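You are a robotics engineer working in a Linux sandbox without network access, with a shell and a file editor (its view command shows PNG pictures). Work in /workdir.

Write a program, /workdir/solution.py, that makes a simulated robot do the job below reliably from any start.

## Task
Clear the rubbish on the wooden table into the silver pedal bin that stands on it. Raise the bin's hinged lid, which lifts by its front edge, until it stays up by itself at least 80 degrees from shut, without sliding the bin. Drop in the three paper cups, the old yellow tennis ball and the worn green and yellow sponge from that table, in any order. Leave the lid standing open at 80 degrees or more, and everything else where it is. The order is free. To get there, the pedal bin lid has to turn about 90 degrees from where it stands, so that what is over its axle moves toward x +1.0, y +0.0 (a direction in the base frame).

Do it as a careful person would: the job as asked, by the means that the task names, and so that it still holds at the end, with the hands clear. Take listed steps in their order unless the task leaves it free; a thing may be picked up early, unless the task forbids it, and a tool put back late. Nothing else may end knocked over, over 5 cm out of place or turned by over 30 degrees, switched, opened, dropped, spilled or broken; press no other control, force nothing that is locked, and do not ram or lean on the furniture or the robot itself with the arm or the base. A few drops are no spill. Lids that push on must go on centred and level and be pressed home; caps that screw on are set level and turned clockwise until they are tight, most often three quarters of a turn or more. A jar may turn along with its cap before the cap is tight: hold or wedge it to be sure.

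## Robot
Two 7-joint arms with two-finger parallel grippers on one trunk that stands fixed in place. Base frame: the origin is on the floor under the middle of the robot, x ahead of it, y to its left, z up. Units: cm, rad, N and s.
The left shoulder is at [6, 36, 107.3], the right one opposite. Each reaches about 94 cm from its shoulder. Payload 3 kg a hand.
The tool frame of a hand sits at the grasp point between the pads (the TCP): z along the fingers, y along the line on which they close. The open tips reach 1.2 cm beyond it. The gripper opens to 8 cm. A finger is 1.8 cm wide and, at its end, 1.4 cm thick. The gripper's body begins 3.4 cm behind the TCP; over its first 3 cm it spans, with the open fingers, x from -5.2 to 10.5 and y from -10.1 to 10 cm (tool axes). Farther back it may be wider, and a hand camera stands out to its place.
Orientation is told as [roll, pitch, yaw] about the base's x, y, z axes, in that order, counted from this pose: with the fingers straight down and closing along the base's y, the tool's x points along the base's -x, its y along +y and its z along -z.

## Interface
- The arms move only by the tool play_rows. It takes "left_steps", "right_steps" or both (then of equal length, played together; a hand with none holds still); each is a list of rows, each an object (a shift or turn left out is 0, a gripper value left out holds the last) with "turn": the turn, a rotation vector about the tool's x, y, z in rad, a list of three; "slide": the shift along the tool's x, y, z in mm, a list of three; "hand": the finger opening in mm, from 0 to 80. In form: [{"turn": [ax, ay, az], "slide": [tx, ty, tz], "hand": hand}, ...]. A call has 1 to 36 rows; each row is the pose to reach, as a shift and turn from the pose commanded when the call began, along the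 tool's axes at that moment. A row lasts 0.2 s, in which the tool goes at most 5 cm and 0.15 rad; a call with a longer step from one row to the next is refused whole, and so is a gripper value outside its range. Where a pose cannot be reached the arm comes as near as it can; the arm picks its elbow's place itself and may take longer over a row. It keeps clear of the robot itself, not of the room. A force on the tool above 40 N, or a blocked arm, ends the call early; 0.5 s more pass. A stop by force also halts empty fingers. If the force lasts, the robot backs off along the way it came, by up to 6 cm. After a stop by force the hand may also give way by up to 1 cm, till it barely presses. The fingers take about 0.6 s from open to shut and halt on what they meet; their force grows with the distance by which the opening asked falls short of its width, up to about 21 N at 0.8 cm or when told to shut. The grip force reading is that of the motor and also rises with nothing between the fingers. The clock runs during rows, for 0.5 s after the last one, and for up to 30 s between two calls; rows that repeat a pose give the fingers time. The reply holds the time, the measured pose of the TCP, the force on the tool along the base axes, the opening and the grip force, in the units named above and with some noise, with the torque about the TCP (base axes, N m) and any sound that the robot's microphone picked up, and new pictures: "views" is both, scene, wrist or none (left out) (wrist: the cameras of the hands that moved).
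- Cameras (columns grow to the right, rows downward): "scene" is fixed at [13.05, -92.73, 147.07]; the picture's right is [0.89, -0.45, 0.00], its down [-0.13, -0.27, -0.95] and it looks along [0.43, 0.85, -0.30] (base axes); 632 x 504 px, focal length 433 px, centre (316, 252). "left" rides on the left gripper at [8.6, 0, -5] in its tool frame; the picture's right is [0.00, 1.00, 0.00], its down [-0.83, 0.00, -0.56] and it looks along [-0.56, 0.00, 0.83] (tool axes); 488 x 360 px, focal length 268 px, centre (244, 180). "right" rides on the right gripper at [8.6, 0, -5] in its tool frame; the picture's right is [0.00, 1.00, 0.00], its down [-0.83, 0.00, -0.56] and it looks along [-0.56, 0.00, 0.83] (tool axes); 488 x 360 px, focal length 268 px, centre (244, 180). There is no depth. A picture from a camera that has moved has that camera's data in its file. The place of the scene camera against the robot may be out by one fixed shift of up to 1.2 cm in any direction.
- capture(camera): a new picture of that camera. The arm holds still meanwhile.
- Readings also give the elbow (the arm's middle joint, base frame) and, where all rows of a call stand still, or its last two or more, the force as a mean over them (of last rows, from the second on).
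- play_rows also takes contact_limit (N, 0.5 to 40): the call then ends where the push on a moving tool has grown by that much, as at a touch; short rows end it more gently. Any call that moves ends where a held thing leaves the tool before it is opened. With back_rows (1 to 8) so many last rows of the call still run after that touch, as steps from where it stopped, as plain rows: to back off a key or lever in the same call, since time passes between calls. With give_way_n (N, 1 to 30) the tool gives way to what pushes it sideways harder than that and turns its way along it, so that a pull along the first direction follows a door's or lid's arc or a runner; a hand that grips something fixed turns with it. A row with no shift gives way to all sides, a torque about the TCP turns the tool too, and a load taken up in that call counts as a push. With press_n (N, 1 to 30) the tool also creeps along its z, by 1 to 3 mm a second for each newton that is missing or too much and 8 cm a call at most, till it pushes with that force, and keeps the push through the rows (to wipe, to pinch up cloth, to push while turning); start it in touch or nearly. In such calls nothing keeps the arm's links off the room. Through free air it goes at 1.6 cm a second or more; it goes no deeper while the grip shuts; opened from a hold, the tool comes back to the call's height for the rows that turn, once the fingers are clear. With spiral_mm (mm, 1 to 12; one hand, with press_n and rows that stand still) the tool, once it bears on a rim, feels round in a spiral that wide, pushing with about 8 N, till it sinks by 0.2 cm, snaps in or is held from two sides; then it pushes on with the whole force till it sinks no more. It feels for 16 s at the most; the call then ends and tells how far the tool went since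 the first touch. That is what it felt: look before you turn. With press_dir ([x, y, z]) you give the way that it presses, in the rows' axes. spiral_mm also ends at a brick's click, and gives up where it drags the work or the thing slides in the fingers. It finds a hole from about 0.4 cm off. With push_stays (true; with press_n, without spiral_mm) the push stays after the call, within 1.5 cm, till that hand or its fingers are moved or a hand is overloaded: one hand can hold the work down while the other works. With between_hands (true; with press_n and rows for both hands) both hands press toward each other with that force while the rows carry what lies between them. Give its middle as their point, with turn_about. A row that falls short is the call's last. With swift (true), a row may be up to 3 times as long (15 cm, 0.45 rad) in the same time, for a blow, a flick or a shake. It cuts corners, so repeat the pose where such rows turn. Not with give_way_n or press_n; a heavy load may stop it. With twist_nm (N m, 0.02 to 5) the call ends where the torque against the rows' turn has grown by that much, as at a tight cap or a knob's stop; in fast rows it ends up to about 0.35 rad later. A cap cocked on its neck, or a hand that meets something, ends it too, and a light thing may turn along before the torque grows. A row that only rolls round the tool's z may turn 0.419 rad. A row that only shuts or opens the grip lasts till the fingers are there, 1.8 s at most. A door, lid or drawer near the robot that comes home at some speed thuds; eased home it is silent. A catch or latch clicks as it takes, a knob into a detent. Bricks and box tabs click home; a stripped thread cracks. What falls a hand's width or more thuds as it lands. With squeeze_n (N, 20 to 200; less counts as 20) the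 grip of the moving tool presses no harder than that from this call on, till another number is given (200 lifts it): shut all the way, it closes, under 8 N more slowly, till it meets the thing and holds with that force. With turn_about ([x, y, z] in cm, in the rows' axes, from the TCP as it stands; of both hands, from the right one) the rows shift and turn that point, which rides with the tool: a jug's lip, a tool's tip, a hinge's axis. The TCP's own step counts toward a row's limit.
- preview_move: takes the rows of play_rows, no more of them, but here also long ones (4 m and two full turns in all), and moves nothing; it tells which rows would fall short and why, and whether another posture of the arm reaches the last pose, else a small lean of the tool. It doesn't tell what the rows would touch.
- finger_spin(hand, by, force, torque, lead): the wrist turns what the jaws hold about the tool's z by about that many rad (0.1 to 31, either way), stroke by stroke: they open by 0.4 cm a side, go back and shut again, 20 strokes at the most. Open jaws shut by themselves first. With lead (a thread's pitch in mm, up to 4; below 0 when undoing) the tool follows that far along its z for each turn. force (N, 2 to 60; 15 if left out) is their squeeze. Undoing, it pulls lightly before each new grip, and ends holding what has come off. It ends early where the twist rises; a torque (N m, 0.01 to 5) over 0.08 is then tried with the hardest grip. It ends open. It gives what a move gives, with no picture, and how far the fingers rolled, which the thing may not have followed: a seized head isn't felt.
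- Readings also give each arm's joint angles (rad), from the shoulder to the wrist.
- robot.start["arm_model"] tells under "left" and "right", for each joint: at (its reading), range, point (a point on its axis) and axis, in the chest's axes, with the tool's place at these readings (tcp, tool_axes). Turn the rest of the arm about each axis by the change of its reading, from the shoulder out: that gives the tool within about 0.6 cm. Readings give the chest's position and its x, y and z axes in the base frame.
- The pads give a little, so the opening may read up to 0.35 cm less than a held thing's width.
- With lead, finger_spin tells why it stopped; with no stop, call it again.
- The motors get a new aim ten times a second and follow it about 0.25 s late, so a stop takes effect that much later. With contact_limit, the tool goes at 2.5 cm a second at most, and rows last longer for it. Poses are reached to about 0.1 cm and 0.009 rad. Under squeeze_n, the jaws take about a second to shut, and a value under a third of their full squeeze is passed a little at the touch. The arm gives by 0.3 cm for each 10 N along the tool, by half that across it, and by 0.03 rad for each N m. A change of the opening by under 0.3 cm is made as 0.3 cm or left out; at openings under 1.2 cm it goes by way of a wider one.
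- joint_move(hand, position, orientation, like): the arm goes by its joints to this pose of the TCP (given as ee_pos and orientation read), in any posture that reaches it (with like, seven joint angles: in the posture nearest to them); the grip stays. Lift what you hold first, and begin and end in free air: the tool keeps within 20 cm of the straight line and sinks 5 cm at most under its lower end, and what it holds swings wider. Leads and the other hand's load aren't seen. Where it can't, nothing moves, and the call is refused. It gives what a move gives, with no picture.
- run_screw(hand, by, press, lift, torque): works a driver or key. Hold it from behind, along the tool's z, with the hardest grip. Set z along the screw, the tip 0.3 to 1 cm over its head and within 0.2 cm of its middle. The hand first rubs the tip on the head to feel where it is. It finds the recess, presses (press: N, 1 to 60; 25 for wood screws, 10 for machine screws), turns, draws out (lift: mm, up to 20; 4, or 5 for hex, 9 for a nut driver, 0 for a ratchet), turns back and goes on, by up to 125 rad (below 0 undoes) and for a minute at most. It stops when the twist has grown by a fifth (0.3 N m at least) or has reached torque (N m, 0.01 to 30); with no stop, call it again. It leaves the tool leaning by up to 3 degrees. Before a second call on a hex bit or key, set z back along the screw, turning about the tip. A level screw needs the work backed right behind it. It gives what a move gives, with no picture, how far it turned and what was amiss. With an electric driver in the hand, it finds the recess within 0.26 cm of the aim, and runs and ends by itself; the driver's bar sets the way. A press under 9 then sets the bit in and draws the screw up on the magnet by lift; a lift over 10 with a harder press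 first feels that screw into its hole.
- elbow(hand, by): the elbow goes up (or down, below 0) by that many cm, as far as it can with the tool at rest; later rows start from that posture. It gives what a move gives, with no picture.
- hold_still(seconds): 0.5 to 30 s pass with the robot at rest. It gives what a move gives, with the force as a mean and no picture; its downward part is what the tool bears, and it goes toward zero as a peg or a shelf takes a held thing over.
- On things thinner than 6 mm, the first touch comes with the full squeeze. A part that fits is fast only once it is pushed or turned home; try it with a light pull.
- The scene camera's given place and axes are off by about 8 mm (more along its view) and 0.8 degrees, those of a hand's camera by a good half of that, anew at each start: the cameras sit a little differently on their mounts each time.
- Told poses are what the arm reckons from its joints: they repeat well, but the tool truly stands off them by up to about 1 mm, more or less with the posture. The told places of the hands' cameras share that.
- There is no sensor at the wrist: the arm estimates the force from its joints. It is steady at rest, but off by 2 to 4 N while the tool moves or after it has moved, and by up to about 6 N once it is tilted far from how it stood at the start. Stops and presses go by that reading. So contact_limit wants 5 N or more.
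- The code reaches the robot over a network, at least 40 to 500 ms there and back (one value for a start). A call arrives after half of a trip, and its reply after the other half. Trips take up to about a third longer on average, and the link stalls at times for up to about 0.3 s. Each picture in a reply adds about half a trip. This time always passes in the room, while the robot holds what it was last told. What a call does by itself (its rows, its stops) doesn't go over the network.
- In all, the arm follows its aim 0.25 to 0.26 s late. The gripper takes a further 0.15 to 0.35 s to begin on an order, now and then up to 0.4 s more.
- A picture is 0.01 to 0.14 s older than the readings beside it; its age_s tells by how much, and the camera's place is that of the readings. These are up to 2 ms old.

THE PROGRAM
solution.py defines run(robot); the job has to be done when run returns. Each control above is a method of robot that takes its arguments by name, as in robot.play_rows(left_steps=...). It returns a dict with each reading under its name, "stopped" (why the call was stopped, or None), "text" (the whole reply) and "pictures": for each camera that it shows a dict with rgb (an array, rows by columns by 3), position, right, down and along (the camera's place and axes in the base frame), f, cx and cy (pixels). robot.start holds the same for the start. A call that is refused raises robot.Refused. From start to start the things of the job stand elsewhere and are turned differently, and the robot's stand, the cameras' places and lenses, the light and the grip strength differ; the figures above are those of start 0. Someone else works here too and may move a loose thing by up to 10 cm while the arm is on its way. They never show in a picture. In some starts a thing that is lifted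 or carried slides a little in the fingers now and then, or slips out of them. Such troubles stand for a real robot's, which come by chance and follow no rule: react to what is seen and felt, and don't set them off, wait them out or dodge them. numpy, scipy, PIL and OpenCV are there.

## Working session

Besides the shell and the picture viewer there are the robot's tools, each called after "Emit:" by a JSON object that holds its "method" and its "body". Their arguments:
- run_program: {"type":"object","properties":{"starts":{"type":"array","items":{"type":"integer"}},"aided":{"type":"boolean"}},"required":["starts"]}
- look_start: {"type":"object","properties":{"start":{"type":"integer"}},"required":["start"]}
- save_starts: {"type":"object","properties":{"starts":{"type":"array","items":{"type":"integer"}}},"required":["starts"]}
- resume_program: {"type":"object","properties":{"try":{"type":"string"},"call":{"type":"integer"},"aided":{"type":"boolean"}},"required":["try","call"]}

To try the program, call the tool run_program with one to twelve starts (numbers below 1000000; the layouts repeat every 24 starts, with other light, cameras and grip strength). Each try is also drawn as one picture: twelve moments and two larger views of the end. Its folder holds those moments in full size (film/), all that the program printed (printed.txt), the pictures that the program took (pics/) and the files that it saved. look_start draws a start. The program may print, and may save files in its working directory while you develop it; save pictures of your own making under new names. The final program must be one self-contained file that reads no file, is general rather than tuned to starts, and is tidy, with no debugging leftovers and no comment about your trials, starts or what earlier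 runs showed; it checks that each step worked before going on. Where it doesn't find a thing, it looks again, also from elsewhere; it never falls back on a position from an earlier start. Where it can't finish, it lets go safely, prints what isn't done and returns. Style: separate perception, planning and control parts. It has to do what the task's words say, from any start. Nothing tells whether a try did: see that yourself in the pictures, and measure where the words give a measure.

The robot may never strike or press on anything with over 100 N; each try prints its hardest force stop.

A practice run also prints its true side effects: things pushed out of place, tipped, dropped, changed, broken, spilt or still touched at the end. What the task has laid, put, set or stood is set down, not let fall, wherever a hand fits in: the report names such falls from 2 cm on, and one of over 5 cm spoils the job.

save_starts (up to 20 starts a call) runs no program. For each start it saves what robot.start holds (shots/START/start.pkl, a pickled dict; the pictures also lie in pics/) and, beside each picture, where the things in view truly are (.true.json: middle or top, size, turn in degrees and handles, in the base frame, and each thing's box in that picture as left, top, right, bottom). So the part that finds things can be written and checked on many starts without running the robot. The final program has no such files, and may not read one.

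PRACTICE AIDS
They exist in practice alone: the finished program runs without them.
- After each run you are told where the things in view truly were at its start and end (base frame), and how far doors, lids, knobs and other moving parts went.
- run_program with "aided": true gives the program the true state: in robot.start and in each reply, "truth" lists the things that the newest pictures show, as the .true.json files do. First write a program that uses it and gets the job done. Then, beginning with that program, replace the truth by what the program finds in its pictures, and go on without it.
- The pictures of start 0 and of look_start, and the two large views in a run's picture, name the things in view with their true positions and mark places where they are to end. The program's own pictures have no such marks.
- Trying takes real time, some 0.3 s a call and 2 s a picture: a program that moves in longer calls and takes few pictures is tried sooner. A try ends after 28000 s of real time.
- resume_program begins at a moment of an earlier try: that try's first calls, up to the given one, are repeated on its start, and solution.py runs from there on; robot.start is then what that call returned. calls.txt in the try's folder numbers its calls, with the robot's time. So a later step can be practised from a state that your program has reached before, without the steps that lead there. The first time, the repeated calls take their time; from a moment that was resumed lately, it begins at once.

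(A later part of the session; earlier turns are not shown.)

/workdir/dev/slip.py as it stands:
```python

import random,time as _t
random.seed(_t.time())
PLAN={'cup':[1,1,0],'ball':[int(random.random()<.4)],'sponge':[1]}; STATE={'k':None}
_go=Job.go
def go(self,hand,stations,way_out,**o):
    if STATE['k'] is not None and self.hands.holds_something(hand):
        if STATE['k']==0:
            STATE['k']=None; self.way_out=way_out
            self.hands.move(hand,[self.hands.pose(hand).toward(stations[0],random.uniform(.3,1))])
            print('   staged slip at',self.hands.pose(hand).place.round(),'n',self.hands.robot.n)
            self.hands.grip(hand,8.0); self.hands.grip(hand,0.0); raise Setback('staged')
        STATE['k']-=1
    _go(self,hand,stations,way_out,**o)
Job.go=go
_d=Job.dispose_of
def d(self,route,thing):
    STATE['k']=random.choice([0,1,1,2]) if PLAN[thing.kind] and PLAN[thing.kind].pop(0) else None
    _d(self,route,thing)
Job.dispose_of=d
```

Emit:
{"method": "run_program", "body": {"starts": [26,27,28,29,31,32], "aided": true}}

```text
start 26: the program ran to its end; ended at 656 s after 264 calls; force stops 0; side effects: none; picture: runs/016_start26/film.png
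truly, at the start (base frame, cm): pedal bin lid middle [59.9, -15.0, 112.3], turned to -0.0 degrees (shut 0.0, open 94.0); paper cup middle [51.0, -34.0, 81.6], turned -11.0 degrees; pedal bin middle [60.0, -15.0, 93.2], turned -90.0 degrees; paper cup middle [49.3, 12.9, 81.6], turned -114.0 degrees; paper cup middle [84.0, -34.6, 81.6], turned -9.0 degrees; tennis ball middle [72.4, 7.6, 79.3], turned -105.0 degrees; sponge middle [32.9, 12.4, 77.6]
truly, at the end (base frame, cm): pedal bin lid middle [73.8, -15.0, 123.5], turned to 89.6 degrees (shut 0.0, open 94.0); paper cup middle [64.0, -19.5, 86.6], turned -70.0 degrees; pedal bin middle [60.0, -15.0, 93.2], turned -90.0 degrees; paper cup middle [46.6, 15.2, 79.7], turned -158.0 degrees
truly, parts that move: pedal bin lid turns from 0 (shut) to 94 (open) degrees: -0 at the start, -0 to 89.6 on the way, 89.6 at the end; pedal turns from 0 (shut) to 6 (open) degrees: -0 at the start, -0 to -0 on the way, -0 at the end; table box left latch turns from 0 (shut) to 150 (open) degrees: 148 at the start, 148 to 148 on the way, 148 at the end; table box carry handle turns from 0 (shut) to 92 (open) degrees: -0 at the start, -0 to -0 on the way, -0 at the end
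The lid stands at 90 degrees.
   staged slip at [ 33.  12. 111.] n 44
Setback: the sponge slipped out of the fingers.
   staged slip at [ 49.   9. 113.] n 81
Setback: the cup slipped out of the fingers.
   staged slip at [ 45.   8. 120.] n 98
Setback: the cup slipped out of the fingers.
Setback: the cup is not where it was seen before.
   staged slip at [ 61.  12. 121.] n 151
Setback: the ball slipped out of the fingers.
Setback: the cup is not where it was seen before.
Setback: the cup is not where it was seen before.
Setback: the cup is not where it was seen before.
Setback: the cup is not where it was seen before.
The lid stands at 90 degrees.
Not done: 1 x cup not put into the bin.

start 27: the program ran to its end; ended at 680 s after 252 calls; force stops 0; side effects: none; picture: runs/016_start27/film.png
truly, at the start (base frame, cm): pedal bin lid middle [64.9, -5.0, 112.3], turned to -0.0 degrees (shut 0.0, open 94.0); paper cup middle [50.8, -29.8, 81.6], turned -111.0 degrees; pedal bin middle [65.0, -5.0, 93.2], turned -90.0 degrees; paper cup middle [51.3, 20.8, 81.6], turned -161.0 degrees; paper cup middle [84.8, -32.5, 81.6], turned -25.0 degrees; tennis ball middle [66.3, 27.5, 79.3], turned -3.0 degrees; sponge middle [33.7, 2.9, 77.6]
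truly, at the end (base frame, cm): pedal bin lid middle [78.7, -5.0, 123.5], turned to 88.9 degrees (shut 0.0, open 94.0); paper cup middle [42.5, 10.6, 79.7], turned 48.0 degrees; pedal bin middle [65.0, -5.0, 93.2], turned -90.0 degrees
truly, parts that move: pedal bin lid turns from 0 (shut) to 94 (open) degrees: -0 at the start, -0 to 88.9 on the way, 88.9 at the end; pedal turns from 0 (shut) to 6 (open) degrees: -0 at the start, -0 to -0 on the way, -0 at the end; table box left latch turns from 0 (shut) to 150 (open) degrees: 148 at the start, 148 to 148 on the way, 148 at the end; table box carry handle turns from 0 (shut) to 92 (open) degrees: -0 at the start, -0 to -0 on the way, -0 at the end
The lid stands at 88 degrees.
solution.py:1286: RuntimeWarning: invalid value encountered in arccos
  LINES.append('%s %s up%.1f s%.2f/%.2f d%.1f %s c%.1f n%d tilt%.0f o%.1f'%(t.kind,t.pose.place[:2].round(1),t.pose.axes[2,2],thing.score,t.score,apart(t,thing),route.hand,route.cost,self.hands.robot.n,np.degrees(np.arccos(-g.axes[2,2])),route.opening))
   staged slip at [ 34.   3. 103.] n 44
Setback: the sponge slipped out of the fingers.
   staged slip at [ 49.  -3. 125.] n 63
Setback: the cup slipped out of the fingers.
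   cup [49.2 13.8] up0.1 s0.67/0.77 d0.3 right c3.8 n79 tilt33 o4.5
   staged slip at [ 45.   0. 124.] n 83
Setback: the cup slipped out of the fingers.
Setback: the cup is not where it was seen before.
   cup [42.3 10.6] up0.1 s0.80/0.82 d0.1 left c2.2 n130 tilt0 o8.0
   [132 play_rows] stopped in row 2 (left hand): the held thing left the tool; the commanded pose is now the   ['cup [42.3 10.6] up0.1 s0.80/0.82 d0.1 left c2.2 n130 tilt0 o8.0']
Setback: the cup slipped out of the fingers.
   staged slip at [ 64.  28. 119.] n 153
Setback: the ball slipped out of the fingers.
   cup [42.4 11. ] up0.1 s0.80/0.72 d0.1 right c2.0 n211 tilt14 o8.0
Setback: the cup slipped out of the fingers.
The lid stands at 88 degrees.
Not done: a cup is still on the table.

start 28: the program ran to its end; ended at 451 s after 203 calls; force stops 0; side effects: none; picture: runs/016_start28/film.png
truly, at the start (base frame, cm): pedal bin lid middle [64.9, 5.0, 112.3], turned to -0.0 degrees (shut 0.0, open 94.0); paper cup middle [54.2, -26.0, 81.6], turned 162.0 degrees; pedal bin middle [65.0, 5.0, 93.2], turned -90.0 degrees; paper cup middle [52.4, 35.5, 81.6], turned -88.0 degrees; paper cup middle [84.4, -21.2, 81.6], turned 135.0 degrees; tennis ball middle [85.3, 35.9, 79.3], turned -8.0 degrees; sponge middle [31.3, 34.8, 77.6]
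truly, at the end (base frame, cm): pedal bin lid middle [78.6, 5.0, 123.5], turned to 88.7 degrees (shut 0.0, open 94.0); pedal bin middle [65.0, 5.0, 93.2], turned -90.0 degrees
truly, parts that move: pedal bin lid turns from 0 (shut) to 94 (open) degrees: -0 at the start, -0 to 88.7 on the way, 88.7 at the end; pedal turns from 0 (shut) to 6 (open) degrees: -0 at the start, -0 to -0 on the way, -0 at the end; table box left latch turns from 0 (shut) to 150 (open) degrees: 148 at the start, 148 to 148 on the way, 148 at the end; table box right latch turns from 0 (shut) to 150 (open) degrees: 148 at the start, 148 to 148 on the way, 148 at the end; table box carry handle turns from 0 (shut) to 92 (open) degrees: -0 at the start, -0 to -0 on the way, -0 at the end
The lid stands at 88 degrees.
   staged slip at [ 37.  35. 106.] n 45
Setback: the sponge slipped out of the fingers.
   staged slip at [54. 32. 93.] n 83
Setback: the cup slipped out of the fingers.
   [102 play_rows] stopped in row 5 (left hand): the held thing left the tool; the commanded pose is now the   ['cup [53.5 33. ] up1.0 s0.50/0.81 d0.6 left c0.5 n99 tilt5 o4.5']
Setback: the cup slipped out of the fingers.
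   [183 play_rows] stopped in row 2 (left hand): the held thing left the tool; the commanded pose is now the   ['ball [85.3 35.6] up1.0 s0.58/0.86 d1.2 left c1.9 n182 tilt10 o8.0']
The lid stands at 87 degrees.

start 29: the program ran to its end; ended at 479 s after 198 calls; force stops 0; side effects: none; picture: runs/016_start29/film.png
truly, at the start (base frame, cm): pedal bin lid middle [69.9, -5.0, 112.3], turned to -0.0 degrees (shut 0.0, open 94.0); paper cup middle [56.7, -30.5, 81.6], turned -176.0 degrees; pedal bin middle [70.0, -5.0, 93.2], turned -90.0 degrees; paper cup middle [61.2, 23.6, 81.6], turned 20.0 degrees; paper cup middle [85.6, -32.6, 81.6], turned -120.0 degrees; tennis ball middle [87.4, 16.1, 79.3], turned -64.0 degrees; sponge middle [38.2, -9.7, 77.6]
truly, at the end (base frame, cm): pedal bin lid middle [83.8, -5.0, 123.5], turned to 89.4 degrees (shut 0.0, open 94.0); pedal bin middle [70.0, -5.0, 93.2], turned -90.0 degrees
truly, parts that move: pedal bin lid turns from 0 (shut) to 94 (open) degrees: -0 at the start, -0 to 89.4 on the way, 89.4 at the end; pedal turns from 0 (shut) to 6 (open) degrees: -0 at the start, -0 to -0 on the way, -0 at the end; table box left latch turns from 0 (shut) to 150 (open) degrees: 148 at the start, 148 to 148 on the way, 148 at the end; table box carry handle turns from 0 (shut) to 92 (open) degrees: -0 at the start, -0 to -0 on the way, -0 at the end
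The lid stands at 89 degrees.
   staged slip at [ 56.  -9. 121.] n 46
Setback: the sponge slipped out of the fingers.
solution.py:1286: RuntimeWarning: invalid value encountered in arccos
  LINES.append('%s %s up%.1f s%.2f/%.2f d%.1f %s c%.1f n%d tilt%.0f o%.1f'%(t.kind,t.pose.place[:2].round(1),t.pose.axes[2,2],thing.score,t.score,apart(t,thing),route.hand,route.cost,self.hands.robot.n,np.degrees(np.arccos(-g.axes[2,2])),route.opening))
   staged slip at [ 55. -27. 107.] n 84
Setback: the cup slipped out of the fingers.
   staged slip at [ 59.  -8. 126.] n 104
Setback: the cup slipped out of the fingers.
The lid stands at 90 degrees.
Not done: 1 x cup not put into the bin.

start 31: the program ran to its end; ended at 959 s after 368 calls; force stops 0; side effects: none; picture: runs/016_start31/film.png
truly, at the start (base frame, cm): pedal bin lid middle [59.9, -5.0, 112.3], turned to -0.0 degrees (shut 0.0, open 94.0); paper cup middle [54.8, -27.4, 81.6], turned -2.0 degrees; pedal bin middle [60.0, -5.0, 93.2], turned -90.0 degrees; paper cup middle [50.6, 27.3, 81.6], turned -18.0 degrees; paper cup middle [76.2, -28.5, 81.6], turned 117.0 degrees; tennis ball middle [75.1, 13.4, 79.3], turned -92.0 degrees; sponge middle [37.7, 2.4, 77.6]
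truly, at the end (base frame, cm): pedal bin lid middle [73.8, -5.0, 123.5], turned to 89.4 degrees (shut 0.0, open 94.0); pedal bin middle [60.0, -5.0, 93.2], turned -90.0 degrees; paper cup middle [37.0, 7.6, 82.2], turned -7.0 degrees; paper cup middle [60.2, -3.7, 92.6], turned 113.0 degrees; sponge middle [38.0, 2.4, 77.6]
truly, parts that move: pedal bin lid turns from 0 (shut) to 94 (open) degrees: -0 at the start, -0 to 89.4 on the way, 89.4 at the end; pedal turns from 0 (shut) to 6 (open) degrees: -0 at the start, -0 to -0 on the way, -0 at the end; table box left latch turns from 0 (shut) to 150 (open) degrees: 148 at the start, 148 to 148 on the way, 148 at the end; table box carry handle turns from 0 (shut) to 92 (open) degrees: -0 at the start, -0 to -0 on the way, -0 at the end; table box right latch turns from 0 (shut) to 150 (open) degrees: 148 at the start, 148 to 148 on the way, 148 at the end
The lid stands at 90 degrees.
   staged slip at [ 37.   2. 101.] n 46
Setback: the sponge slipped out of the fingers.
   staged slip at [ 38.  13. 123.] n 65
Setback: the cup slipped out of the fingers.
   staged slip at [ 38.  10. 119.] n 83
Setback: the cup slipped out of the fingers.
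Setback: the cup is not where it was seen before.
   [108 play_rows] stopped in row 7 (right hand): the held thing left the tool; the commanded pose is now the  ['cup [ 54.7 -27.7] up1.0 s0.56/0.64 d0.9 right c0.5 n106 tilt5 o4.5']
Setback: the cup slipped out of the fingers.
Setback: the cup is not where it was seen before.
Setback: the cup is not where it was seen before.
Setback: the cup is not where it was seen before.
Setback: the cup is not where it was seen before.
Setback: the cup is not where it was seen before.
Setback: the cup is not where it was seen before.
Setback: the cup is not where it was seen before.
Setback: the cup is not where it was seen before.
Setback: the cup is not where it was seen before.
The lid stands at 90 degrees.
Not done: 1 x cup not put into the bin; 1 x sponge not put into the bin.

start 32: the program ran to its end; ended at 465 s after 203 calls; force stops 0; side effects: none; picture: runs/016_start32/film.png
truly, at the start (base frame, cm): pedal bin lid middle [64.9, 0.0, 112.3], turned to -0.0 degrees (shut 0.0, open 94.0); paper cup middle [54.4, -20.9, 81.6], turned 121.0 degrees; pedal bin middle [65.0, 0.0, 93.2], turned -90.0 degrees; paper cup middle [55.2, 21.5, 81.6], turned -80.0 degrees; paper cup middle [75.3, -22.3, 81.6], turned 50.0 degrees; tennis ball middle [66.8, 18.3, 79.3], turned -86.0 degrees; sponge middle [33.4, 19.1, 77.6]
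truly, at the end (base frame, cm): pedal bin lid middle [78.9, 0.0, 123.5], turned to 89.7 degrees (shut 0.0, open 94.0); pedal bin middle [65.0, 0.0, 93.2], turned -90.0 degrees; paper cup middle [66.7, -4.5, 96.1], turned 56.0 degrees; sponge middle [63.8, 4.1, 94.0]
truly, parts that move: pedal bin lid turns from 0 (shut) to 94 (open) degrees: -0 at the start, -0 to 89.7 on the way, 89.7 at the end; pedal turns from 0 (shut) to 6 (open) degrees: -0 at the start, -0 to -0 on the way, -0 at the end; table box left latch turns from 0 (shut) to 150 (open) degrees: 148 at the start, 148 to 148 on the way, 148 at the end; table box carry handle turns from 0 (shut) to 92 (open) degrees: -0 at the start, -0 to -0 on the way, -0 at the end
The lid stands at 90 degrees.
   staged slip at [ 33.  18. 104.] n 45
Setback: the sponge slipped out of the fingers.
   staged slip at [ 45. -16. 112.] n 64
Setback: the cup slipped out of the fingers.
   staged slip at [ 45. -11.  97.] n 81
Setback: the cup slipped out of the fingers.
The lid stands at 90 degrees.
```

```bash
cd /workdir/dev; wc -l p0_head.py p1_see.py p2_plan.py p3_ctl.py p4_job.py devtail.py slip.py; cat build.sh; cat p0_head.py
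```

```text
  139 p0_head.py
  333 p1_see.py
  412 p2_plan.py
   92 p3_ctl.py
  274 p4_job.py
   44 devtail.py
   20 slip.py
 1314 total
#!/bin/sh
# build.sh [extra files]: concatenates the parts into solution.py
cd /workdir/dev
python3 - "$@" <<'P'
import sys
parts=[open(f).read().strip('\n') for f in ['p0_head.py','p1_see.py','p2_plan.py','p3_ctl.py','p4_job.py']+sys.argv[1:]]
src='\n\n\n'.join(parts)+'\n'; compile(src,'s','exec'); open('/workdir/solution.py','w').write(src); print(len(src.split('\n')),'lines')
P
"""Raise the pedal bin's lid and drop the rubbish from the table into the bin.

The program has four parts: perception (pictures to poses), planning (poses to collision-free
tool paths), control (paths to calls of the robot) and the job that ties them together.
Lengths are in cm, angles in rad and places in the base frame unless a name says otherwise.
"""
from dataclasses import dataclass, replace
from itertools import product

import cv2
import numpy as np
from scipy import ndimage, optimize
from scipy.spatial.transform import Rotation

# ======================================================================================
# The things of the job, and geometry shared by all parts
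# ======================================================================================

RUBBISH = {"cup": 3, "ball": 1, "sponge": 1}
HANDS = ("left", "right")
SIDE = {"left": 1.0, "right": -1.0}

TABLE_Z = 76.0
BIN_RADIUS, BIN_HEIGHT = 12.5, 34.5
RIM_Z = TABLE_Z + BIN_HEIGHT
HINGE_BACK, HINGE_Z = 12.5, RIM_Z + 0.4
TAB_REACH, TAB_WIDTH = 26.8, 7.1            # from the hinge to the tab's front edge; across it
CUP_HEIGHT, CUP_MOUTH, CUP_FOOT = 11.2, 4.45, 3.0
BALL_RADIUS = 3.3
SPONGE_HALF = np.array([4.7, 3.15, 1.6])

LID_SHUT, LID_ENOUGH, LID_AIM = np.radians([8, 83, 89])

UP = np.array([0.0, 0.0, 1.0])
FINGERS_DOWN = np.diag([-1.0, 1.0, -1.0])
COMPASS = np.array([[np.cos(a), np.sin(a), 0.0] for a in np.radians(range(0, 360, 15))])


def unit(v):
    return v / np.linalg.norm(v, axis=-1, keepdims=True)


def level(azimuth):
    """The level unit vector at that azimuth."""
    return np.stack([np.cos(azimuth), np.sin(azimuth), np.zeros_like(azimuth)], axis=-1)


def azimuth_of(v):
    return np.arctan2(v[..., 1], v[..., 0])


def turn(vector):
    """The matrices of rotation vectors, of any leading shape."""
    vector = np.array(vector, float)
    return Rotation.from_rotvec(vector.reshape(-1, 3)).as_matrix().reshape(*vector.shape, 3)


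def turn_between(a, b):
    """The rotation vectors, in a's own axes, that take the frames a to the frames b."""
    change = np.swapaxes(a, -1, -2) @ b
    return Rotation.from_matrix(change.reshape(-1, 3, 3)).as_rotvec().reshape(change.shape[:-1])


def frame(z, y):
    """The frame, axes as columns, with that z axis and its y axis as near to y as can be."""
    z = unit(np.asarray(z, float))
    x = unit(np.cross(y, z))
    return np.stack([x, np.cross(z, x), z], axis=-1)


def pointing(azimuth, pitch, roll=0.0):
    """Tool axes: the fingers lean by pitch from straight down toward azimuth, then roll."""
    return turn(azimuth * UP) @ turn([0, -pitch, 0]) @ FINGERS_DOWN @ turn(roll * UP)


def cup_radius(z):
    return np.interp(z, [-CUP_HEIGHT / 2, CUP_HEIGHT / 2], [CUP_FOOT, CUP_MOUTH])


@dataclass
class Pose:
    """A place and a frame; both may have leading axes that run over many poses."""
    place: np.ndarray
    axes: np.ndarray

    def __getitem__(self, index):
        return Pose(self.place[index], self.axes[index])

    def shifted(self, by):
        return Pose(self.place + by, self.axes)

    def backed(self, distance):
        return self.shifted(-distance * self.axes[..., 2])

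    def to_base(self, points):
        return self.place[..., None, :] + np.asarray(points) @ np.swapaxes(self.axes, -1, -2)

    def to_own(self, points):
        return (points - self.place) @ self.axes

    def toward(self, other, share):
        return Pose(self.place + share * (other.place - self.place),
                    self.axes @ turn(share * turn_between(self.axes, other.axes)))

    @staticmethod
    def stack(poses):
        return Pose(np.array([p.place for p in poses]), np.array([p.axes for p in poses]))


@dataclass
class Thing:
    """A piece of rubbish. A cup's z axis runs from foot to mouth, a sponge's x along its length."""
    kind: str
    pose: Pose
    score: float = 1.0


def apart(a, b):
    return np.linalg.norm(a.pose.place - b.pose.place)


@dataclass
class Bin:
    """The bin: the middle of its foot, the azimuth from its tab to its hinge, the lid's angle."""
    foot: np.ndarray
    heading: float
    lid_angle: float = 0.0

    @property
    def pose(self):
        return Pose(self.foot, turn(np.multiply.outer(self.heading, UP)))

    def lid(self, angle=None):
        """The lid's frame, at the hinge: the tab lies along -x and the dome is on the +z side."""
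        angle = self.lid_angle if angle is None else angle
        hinge = self.pose.to_base([[HINGE_BACK, 0, HINGE_Z - TABLE_Z]])[..., 0, :]
        return Pose(hinge, self.pose.axes @ turn(np.multiply.outer(angle, [0, 1, 0])))
```

```bash
cd /workdir/dev; cat p1_see.py
```

```text
# ======================================================================================
# Perception
#
# Every thing is made of convex parts of one colour each. A pose fits a picture as well as each
# part's colour is found just inside the part's outline and not just outside it.
# ======================================================================================

OUTLINE_MARKS = 48
# The least score that counts as a find.
FOUND = {"cup": 0.33, "ball": 0.2, "sponge": 0.45, "bin": 0.15, "tab": 0.4}


def ring(radius, *heights):
    return np.vstack([radius * COMPASS + z * UP for z in heights])


def block(*ranges):
    return np.array(list(product(*ranges)), float)


@dataclass
class Part:
    """The hull of some points, its colour, and how far to either side of its outline to look."""
    points: np.ndarray
    colour: str
    reach: float = 2.0


def cup_part(low, high, colour):
    return Part(np.vstack([ring(cup_radius(z), z) for z in (low, high)]), colour)


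BALL = Part(BALL_RADIUS * np.vstack([ring(np.cos(a), np.sin(a)) for a in np.linspace(-1.4, 1.4, 9)]), "felt")
SPONGE = Part(np.vstack([corner * (SPONGE_HALF - [0.8, 0.8, 0]) + 0.8 * COMPASS[::3]
                         for corner in block((-1, 1), (-1, 1), (-1, 1))]), "foam")
OUTLINES = {"cup": [cup_part(-5.6, 5.6, "cup"), cup_part(3.0, 5.6, "paper")],
            "ball": [BALL], "sponge": [SPONGE]}
PATTERNS = {"cup": [cup_part(-5.6, -3.6, "paper"), cup_part(-3.6, 3.0, "sleeve"), cup_part(3.0, 5.6, "paper")],
            "ball": [BALL], "sponge": [SPONGE]}
BIN_PARTS = [Part(ring(12.65, 0.1, 1.2), "dark", 0.9),
             Part(ring(12.1, BIN_HEIGHT - 1.25, BIN_HEIGHT - 0.5), "dark", 0.9),
             Part(block((-17.4, -12.2), (-4.5, 4.5), (3.0, 4.0)), "dark", 1.3)]
LID_PARTS = [Part(block((-TAB_REACH, -24.8), (-TAB_WIDTH / 2, TAB_WIDTH / 2), (0, 0.55)), "dark", 0.9),
             Part(ring(BIN_RADIUS, 0.0, 0.3) - [12.2, 0, 0], "edge", 0.5)]

# How each kind can rest: its middle's height, its tilt, and the turn that brings it back on itself.
CUP_TAPER = np.arctan2(CUP_MOUTH - CUP_FOOT, CUP_HEIGHT)
RESTS = {"cup": [(CUP_HEIGHT / 2, [0, 0, 0], 0), (CUP_HEIGHT / 2, [np.pi, 0, 0], 0),
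                 ((CUP_MOUTH + CUP_FOOT) / 2, [0, np.pi / 2 - CUP_TAPER, 0], 2 * np.pi)],
         "ball": [(BALL_RADIUS, [0, 0, 0], 0)],
         "sponge": [(SPONGE_HALF[2], [0, 0, 0], np.pi), (SPONGE_HALF[1], [np.pi / 2, 0, 0], np.pi)]}


def colour_maps(rgb):
    """How much each pixel looks like each surface. Hues are taken against the table's own."""
    def over(value, low, high):
        return np.clip((value - low) / (high - low), 0, 1)

    red, green, blue = np.moveaxis(np.log(cv2.GaussianBlur(np.float32(rgb), (0, 0), 0.7) + 6), -1, 0)
    features = np.stack([red - green, blue - green, (red + green + blue) / 3], -1)
    wood = np.array([0.13, -0.24, 4.8])
    for _ in range(3):
        alike = np.abs(features - wood)[..., :2].max(-1) < 0.08
        if alike.sum() > 2000:
            wood = np.median(features[alike], axis=0)
    r, b, light = np.moveaxis(features - wood, -1, 0)
    paper = over(b - r, 0.05, 0.17) * over(b - r, 0.44, 0.34) * over(light, -1.2, -0.8)
    brown = over(r, 0.03, 0.1) * over(r, 0.4, 0.28) * over(r - b, 0.03, 0.15)
    navy = over(light, -0.45, -0.75) * over(r, -0.5, -0.35) * over(np.hypot(r, b), 0.05, 0.1)
    return {"paper": paper, "cup": np.maximum.reduce([paper, brown, navy]),
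            "sleeve": 1.8 * brown + 0.5 * navy,
            "felt": over(b, -0.4, -0.9) * over(r, -0.03, -0.1),
            "foam": over(r + b, -0.14, -0.3) * over(r, 0.14, 0.08) * over(np.abs(b + 0.3), 0.55, 0.4),
            "table": over(np.hypot(r, b), 0.13, 0.07) * over(light, -1.3, -1.0),
            "plastic": over(light, -0.1, -0.4) * over(b - r, 0.08, 0.2),
            "dark": -light / 0.5, "edge": light / 0.2}


def outline(pixels):
    """Evenly spaced marks on the hull of each set of pixels, and the outward normals there."""
    corners = np.take_along_axis(pixels, np.argmax(pixels @ COMPASS[:, :2].T, -2)[..., None], -2)
    sides = np.roll(corners, -1, -2) - corners
    lengths = np.linalg.norm(sides, axis=-1) + 1e-9
    ends = np.cumsum(lengths, -1)
    spots = (np.arange(OUTLINE_MARKS) + 0.5) / OUTLINE_MARKS * ends[..., -1:]
    side = (spots[..., None] > ends[..., None, :]).sum(-1)
    along = np.take_along_axis(sides / lengths[..., None], side[..., None], -2)
    past = spots - np.take_along_axis(ends - lengths, side, -1)
    marks = np.take_along_axis(corners, side[..., None], -2) + past[..., None] * along
    return marks, along @ [[0, -1], [1, 0]]


def sample(image, pixels):
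    """The image's values at those pixels, and NaN outside it."""
    return ndimage.map_coordinates(image, np.moveaxis(pixels, -1, 0)[::-1], order=1, cval=np.nan)


class View:
    """A picture of a hand's camera; mount is how far that camera sits off its told place."""

    def __init__(self, picture, tool, opening, mount=np.zeros(3)):
        self.tool, self.opening = tool, opening
        self.camera = Pose(picture["position"] + tool.axes @ mount,
                           np.stack([picture["right"], picture["down"], picture["along"]], -1))
        self.focal, self.centre = picture["f"], np.array([picture["cx"], picture["cy"]]) - 0.5
        self.maps = colour_maps(picture["rgb"])

    def project(self, points):
        """The pixels and the depths of points."""
        own = self.camera.to_own(points)
        depth = np.maximum(own[..., 2], 1.0)
        return self.centre + self.focal * own[..., :2] / depth[..., None], depth

    def covered_by(self, points):
        mask = np.zeros(self.maps["table"].shape, np.uint8)
        pixels = np.clip(self.project(points)[0], -9999, 9999).round().astype(np.int32)
        return cv2.fillConvexPoly(mask, cv2.convexHull(pixels), 1) > 0

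    def shows(self, points):
        """Whether nearly all of the points are within the picture and clear of the fingers."""
        return np.isfinite(sample(self.maps["table"], self.project(points)[0])).mean() > 0.9

    def without_fingers(self):
        for side in (-1, 1):
            finger = np.vstack([block((-1.1, 1.1), (-0.1, 1.5), [1.3]), block((-1.2, 1.2), (0, 3), [-3.4])])
            hidden = self.covered_by(self.tool.to_base((finger + [0, self.opening / 2, 0]) * [1, side, 1]))
            for image in self.maps.values():
                image[hidden] = np.nan
        return self

    def fit(self, parts, poses):
        """How well each pose fits, up to 1. What is out of sight counts only if it is much."""
        total = 0
        for part in parts:
            pixels, depth = self.project(poses.to_base(part.points))
            marks, normals = outline(pixels)
            reach = part.reach * self.focal / depth.mean(-1)[..., None, None]
            steps = np.array([np.maximum(share * reach, 1.0) * normals for share in (0.08, 0.2, 0.5, 1.0)])
            image = self.maps[part.colour]
            contrast = np.clip(sample(image, marks - steps) - sample(image, marks + steps), -1, 1).mean(0)
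            if part.colour == "edge":
                contrast = np.abs(contrast)
            seen = np.isfinite(contrast).sum(-1)
            total = total + np.nansum(contrast, -1) / np.maximum(seen, 0.7 * OUTLINE_MARKS)
        return total / len(parts)

    def agreement(self, parts, pose):
        """The pixels that the parts cover at that pose, and how well the worst colour agrees there.

        A colour that is due on few pixels only gets the benefit of the doubt.
        """
        painted = np.full(self.maps["table"].shape, "", object)
        for part in sorted(parts, key=lambda part: -np.linalg.norm(
                pose.to_base(part.points).mean(0) - self.camera.place)):
            painted[self.covered_by(pose.to_base(part.points))] = part.colour
        found = [self.maps[colour][painted == colour] for colour in {part.colour for part in parts}]
        doubt = 50 + 0.15 * (painted != "").sum()
        return painted != "", min((np.nansum(f) + doubt) / (np.isfinite(f).sum() + doubt) for f in found)


def climb(score, starts, steps, rounds=9):
    """From each start, the nearby parameters of highest score, and that score."""
    moves = np.array(list(product(*[(0, -step, step) if step else (0,) for step in steps])))
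    for shrink in 0.67 ** np.arange(rounds):
        tries = starts[:, None] + shrink * moves
        scores = score(tries)
        starts = tries[np.arange(len(tries)), scores.argmax(1)]
    return starts, scores.max(1)


def search(score, grid, steps, apart, count):
    """The peaks of score, best first, climbed from the best rows of grid that lie well apart."""
    scores = np.concatenate([score(chunk) for chunk in np.array_split(grid, len(grid) // 1000 + 1)])
    starts = []
    while len(starts) < count and scores.max() > -np.inf:
        starts.append(grid[scores.argmax()])
        scores[np.linalg.norm(grid[:, :2] - starts[-1][:2], axis=1) < apart] = -np.inf
    peaks, scores = climb(score, np.array(starts), steps)
    order = np.argsort(-scores)
    return peaks[order], scores[order]


def find_mount(views):
    """How far a camera sits off its told place, in the tool's axes, by where it sees the finger pads."""
    def pads(view):
        across = view.opening / 2 + np.array([0.05, 0.97])
        return [Part(block((-0.87, 0.87), side * across, (-0.42, 1.12)), "dark", 0.25) for side in (-1, 1)]

    def score(mounts):
        return sum(view.fit(pads(view), view.tool.shifted(-mounts @ view.tool.axes.T)) for view in views)

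    span = np.linspace(-1.4, 1.4, 15)
    return search(score, block(span, span, span), [0.12] * 3, 0.1, 4)[0][0]


def on_table(parameters, height):
    """The places of parameters that begin with x and y."""
    return np.concatenate([parameters[..., :2], np.full_like(parameters[..., :1], TABLE_Z + height)], -1)


def bin_of(parameters):
    return Bin(on_table(parameters, 0.0), parameters[..., 2], parameters[..., 3])


def bin_fit(views, parameters, body_parts, lid_parts):
    bins = bin_of(parameters)
    fits = [len(parts) * view.fit(parts, poses) for view in views
            for parts, poses in ((body_parts, bins.pose), (lid_parts, bins.lid())) if parts]
    return sum(fits) / len(views) / len(body_parts + lid_parts)


def find_bin(views):
    """The bin, taken to be shut, and how well it fits: first its place, then its heading."""
    grid = block(np.arange(35, 100), np.arange(-50, 51), [0], [0])
    places = search(lambda p: bin_fit(views, p, BIN_PARTS[:2], []), grid, [0.5, 0.5, 0, 0], 3, 6)[0]
    grid = np.vstack([places + [0, 0, heading, 0] for heading in np.radians(np.arange(-180, 180, 4))])
    peaks, scores = search(lambda p: bin_fit(views, p, BIN_PARTS, LID_PARTS[:1]), grid,
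                           [0.3, 0.3, 0.03, 0], 1, 3)
    return bin_of(peaks[0]), scores[0]


def refind_bin(views, bin_, radius, swing=0.0):
    """The bin anew, within that distance of where it was and turned by a few swings, and its fit."""
    span = np.linspace(-radius, radius, 2 * int(radius / 0.7) + 1)
    grid = block(span, span, [0], [0]) + [*bin_.foot[:2], bin_.heading, bin_.lid_angle]
    peaks, scores = search(lambda p: bin_fit(views, p, BIN_PARTS, LID_PARTS), grid,
                           [0.35, 0.35, swing, 0], 1, 3)
    return bin_of(peaks[0]), scores[0]


def find_tab(view, bin_):
    """The bin as a close view of its shut lid's tab places it, or None."""
    span = np.arange(-2.5, 2.6, 0.4)
    grid = block(span, span, [0], [0]) + [*bin_.foot[:2], bin_.heading, 0]
    tab = [replace(LID_PARTS[0], colour="plastic")]
    peaks, scores = search(lambda p: bin_fit([view], p, [], tab), grid, [0.2, 0.2, 0, 0], 1, 3)
    return bin_of(peaks[0]) if scores[0] > FOUND["tab"] else None


def mouth_is_open(views, bin_):
    """Whether the black inside of the bin shows where the shut lid would be."""
    mouth = bin_.pose.to_base(ring(BIN_RADIUS - 2, BIN_HEIGHT))
    return np.nanmedian(np.concatenate([view.maps["dark"][view.covered_by(mouth)] for view in views])) > 1.5


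def find_lid_angle(views, bin_):
    degrees = np.arange(20, 100, 0.5) if mouth_is_open(views, bin_) else np.arange(0, 40, 0.5)
    grid = block(bin_.foot[:1], bin_.foot[1:2], [bin_.heading], np.radians(degrees))
    return grid[bin_fit(views, grid, [], LID_PARTS).argmax(), 3]


def find_things(view, kind, spots):
    """The things of that kind whose middles lie over these spots of the table, best first."""
    parts, candidates = OUTLINES[kind], []
    for height, tilt, period in RESTS[kind]:
        def poses(parameters):
            return Pose(on_table(parameters, height), turn(parameters[..., 2:] * UP) @ turn(tilt))

        likely = spots[sample(view.maps[parts[0].colour], view.project(on_table(spots, height))[0]) > 0.3]
        if len(likely):
            grid = np.vstack([likely + yaw * UP for yaw in np.arange(0, period + 0.1, np.pi / 8)])
            steps = [0.6, 0.6, 0.15 if period else 0]
            for peak, fit in zip(*search(lambda p: view.fit(parts, poses(p)), grid, steps, 4, 8)):
                covered, share = view.agreement(PATTERNS[kind], poses(peak))
                candidates.append((Thing(kind, poses(peak), fit * share), covered))
    found, taken = [], False
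    for thing, covered in sorted(candidates, key=lambda candidate: -candidate[0].score):
        if thing.score > FOUND[kind] and (covered & taken).sum() < 0.4 * covered.sum():
            found.append(thing)
            taken = taken | covered
    return found


def spots_in_sight(view, bin_):
    """The spots of the table near the arms that the view shows steeply and the bin doesn't hide."""
    spots = block(np.arange(5, 105, 1.5), np.arange(-100, 100, 1.5), [0])
    spots = spots[np.hypot(spots[:, 0], np.abs(spots[:, 1]) - 30) < 104]
    sights = view.camera.place + np.linspace(0, 1, 25)[:, None, None] * (on_table(spots, 3.0) - view.camera.place)
    x, y, z = np.moveaxis(bin_.pose.to_own(sights), -1, 0)
    hidden = ((np.hypot(x, y) < BIN_RADIUS + 1) & (z < BIN_HEIGHT + 2)).any(0)
    steep = unit(view.camera.place - on_table(spots, 0.0))[:, 2] > 0.58
    return spots[steep & ~hidden]


def find_rubbish(views, bin_):
    """All the rubbish that the views show whole, each thing as the view that shows it best has it."""
    sightings = [(thing.score / np.linalg.norm(thing.pose.place - view.camera.place) ** 2, thing)
                 for view in views for kind in RUBBISH
                 for thing in find_things(view, kind, spots_in_sight(view, bin_))
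                 if view.shows(thing.pose.to_base(OUTLINES[kind][0].points))]
    things = []
    for _, thing in sorted(sightings, key=lambda sighting: -sighting[0]):
        if all(other.kind != thing.kind or apart(other, thing) > 7 for other in things):
            things.append(thing)
    return things


def find_again(view, thing):
    """The thing as the view shows it near its last place, or None."""
    span = np.arange(-6, 6.1, 1.0)
    spots = block(span, span, [0]) + [*thing.pose.place[:2], 0]
    return min(find_things(view, thing.kind, spots), key=lambda seen: apart(seen, thing), default=None)


class Clutter:
    """What else stands on the table: the space over it that no view has seen to be empty."""
    CELL = 2.0
    CORNER = np.array([0.0, -100.0, TABLE_Z + 1.0])
    SHAPE = (60, 100, 9)

    def __init__(self, views, bin_, things):
        cells = self.CORNER + self.CELL * np.moveaxis(np.indices(self.SHAPE), 0, -1)
        known = [bin_.pose.to_base(ring(BIN_RADIUS + 1.5, 0, BIN_HEIGHT + 4)),
                 bin_.pose.to_base(BIN_PARTS[2].points * 1.1)]
        known += [thing.pose.to_base(1.25 * OUTLINES[thing.kind][0].points) for thing in things]
        seen, empty = False, False
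        for view in views:
            bare = cv2.medianBlur(np.uint8(view.maps["table"] > 0.5), 7)
            clear_to = np.where(np.isnan(view.maps["table"]), np.nan, 999.0 * bare)
            for points in known:
                clear_to[view.covered_by(points) & (clear_to < 999)] = view.project(points)[1].max()
            pixels, depth = view.project(cells)
            limit = sample(clear_to, pixels.round())
            seen, empty = seen | np.isfinite(limit), empty | (depth < limit)
        filled = seen & ~empty
        self.field = self.CELL * np.where(filled, 0.5 - ndimage.distance_transform_edt(filled),
                                          ndimage.distance_transform_edt(~filled) - 0.5)

    def distance(self, points):
        index = np.moveaxis((points - self.CORNER) / self.CELL, -1, 0)
        above = np.maximum(index[2] - self.SHAPE[2] + 1, 0) * self.CELL
        flat = ndimage.map_coordinates(self.field, index, order=1, mode="nearest")
        return np.where(above > 0, np.hypot(np.maximum(flat, 0), above), flat)
```

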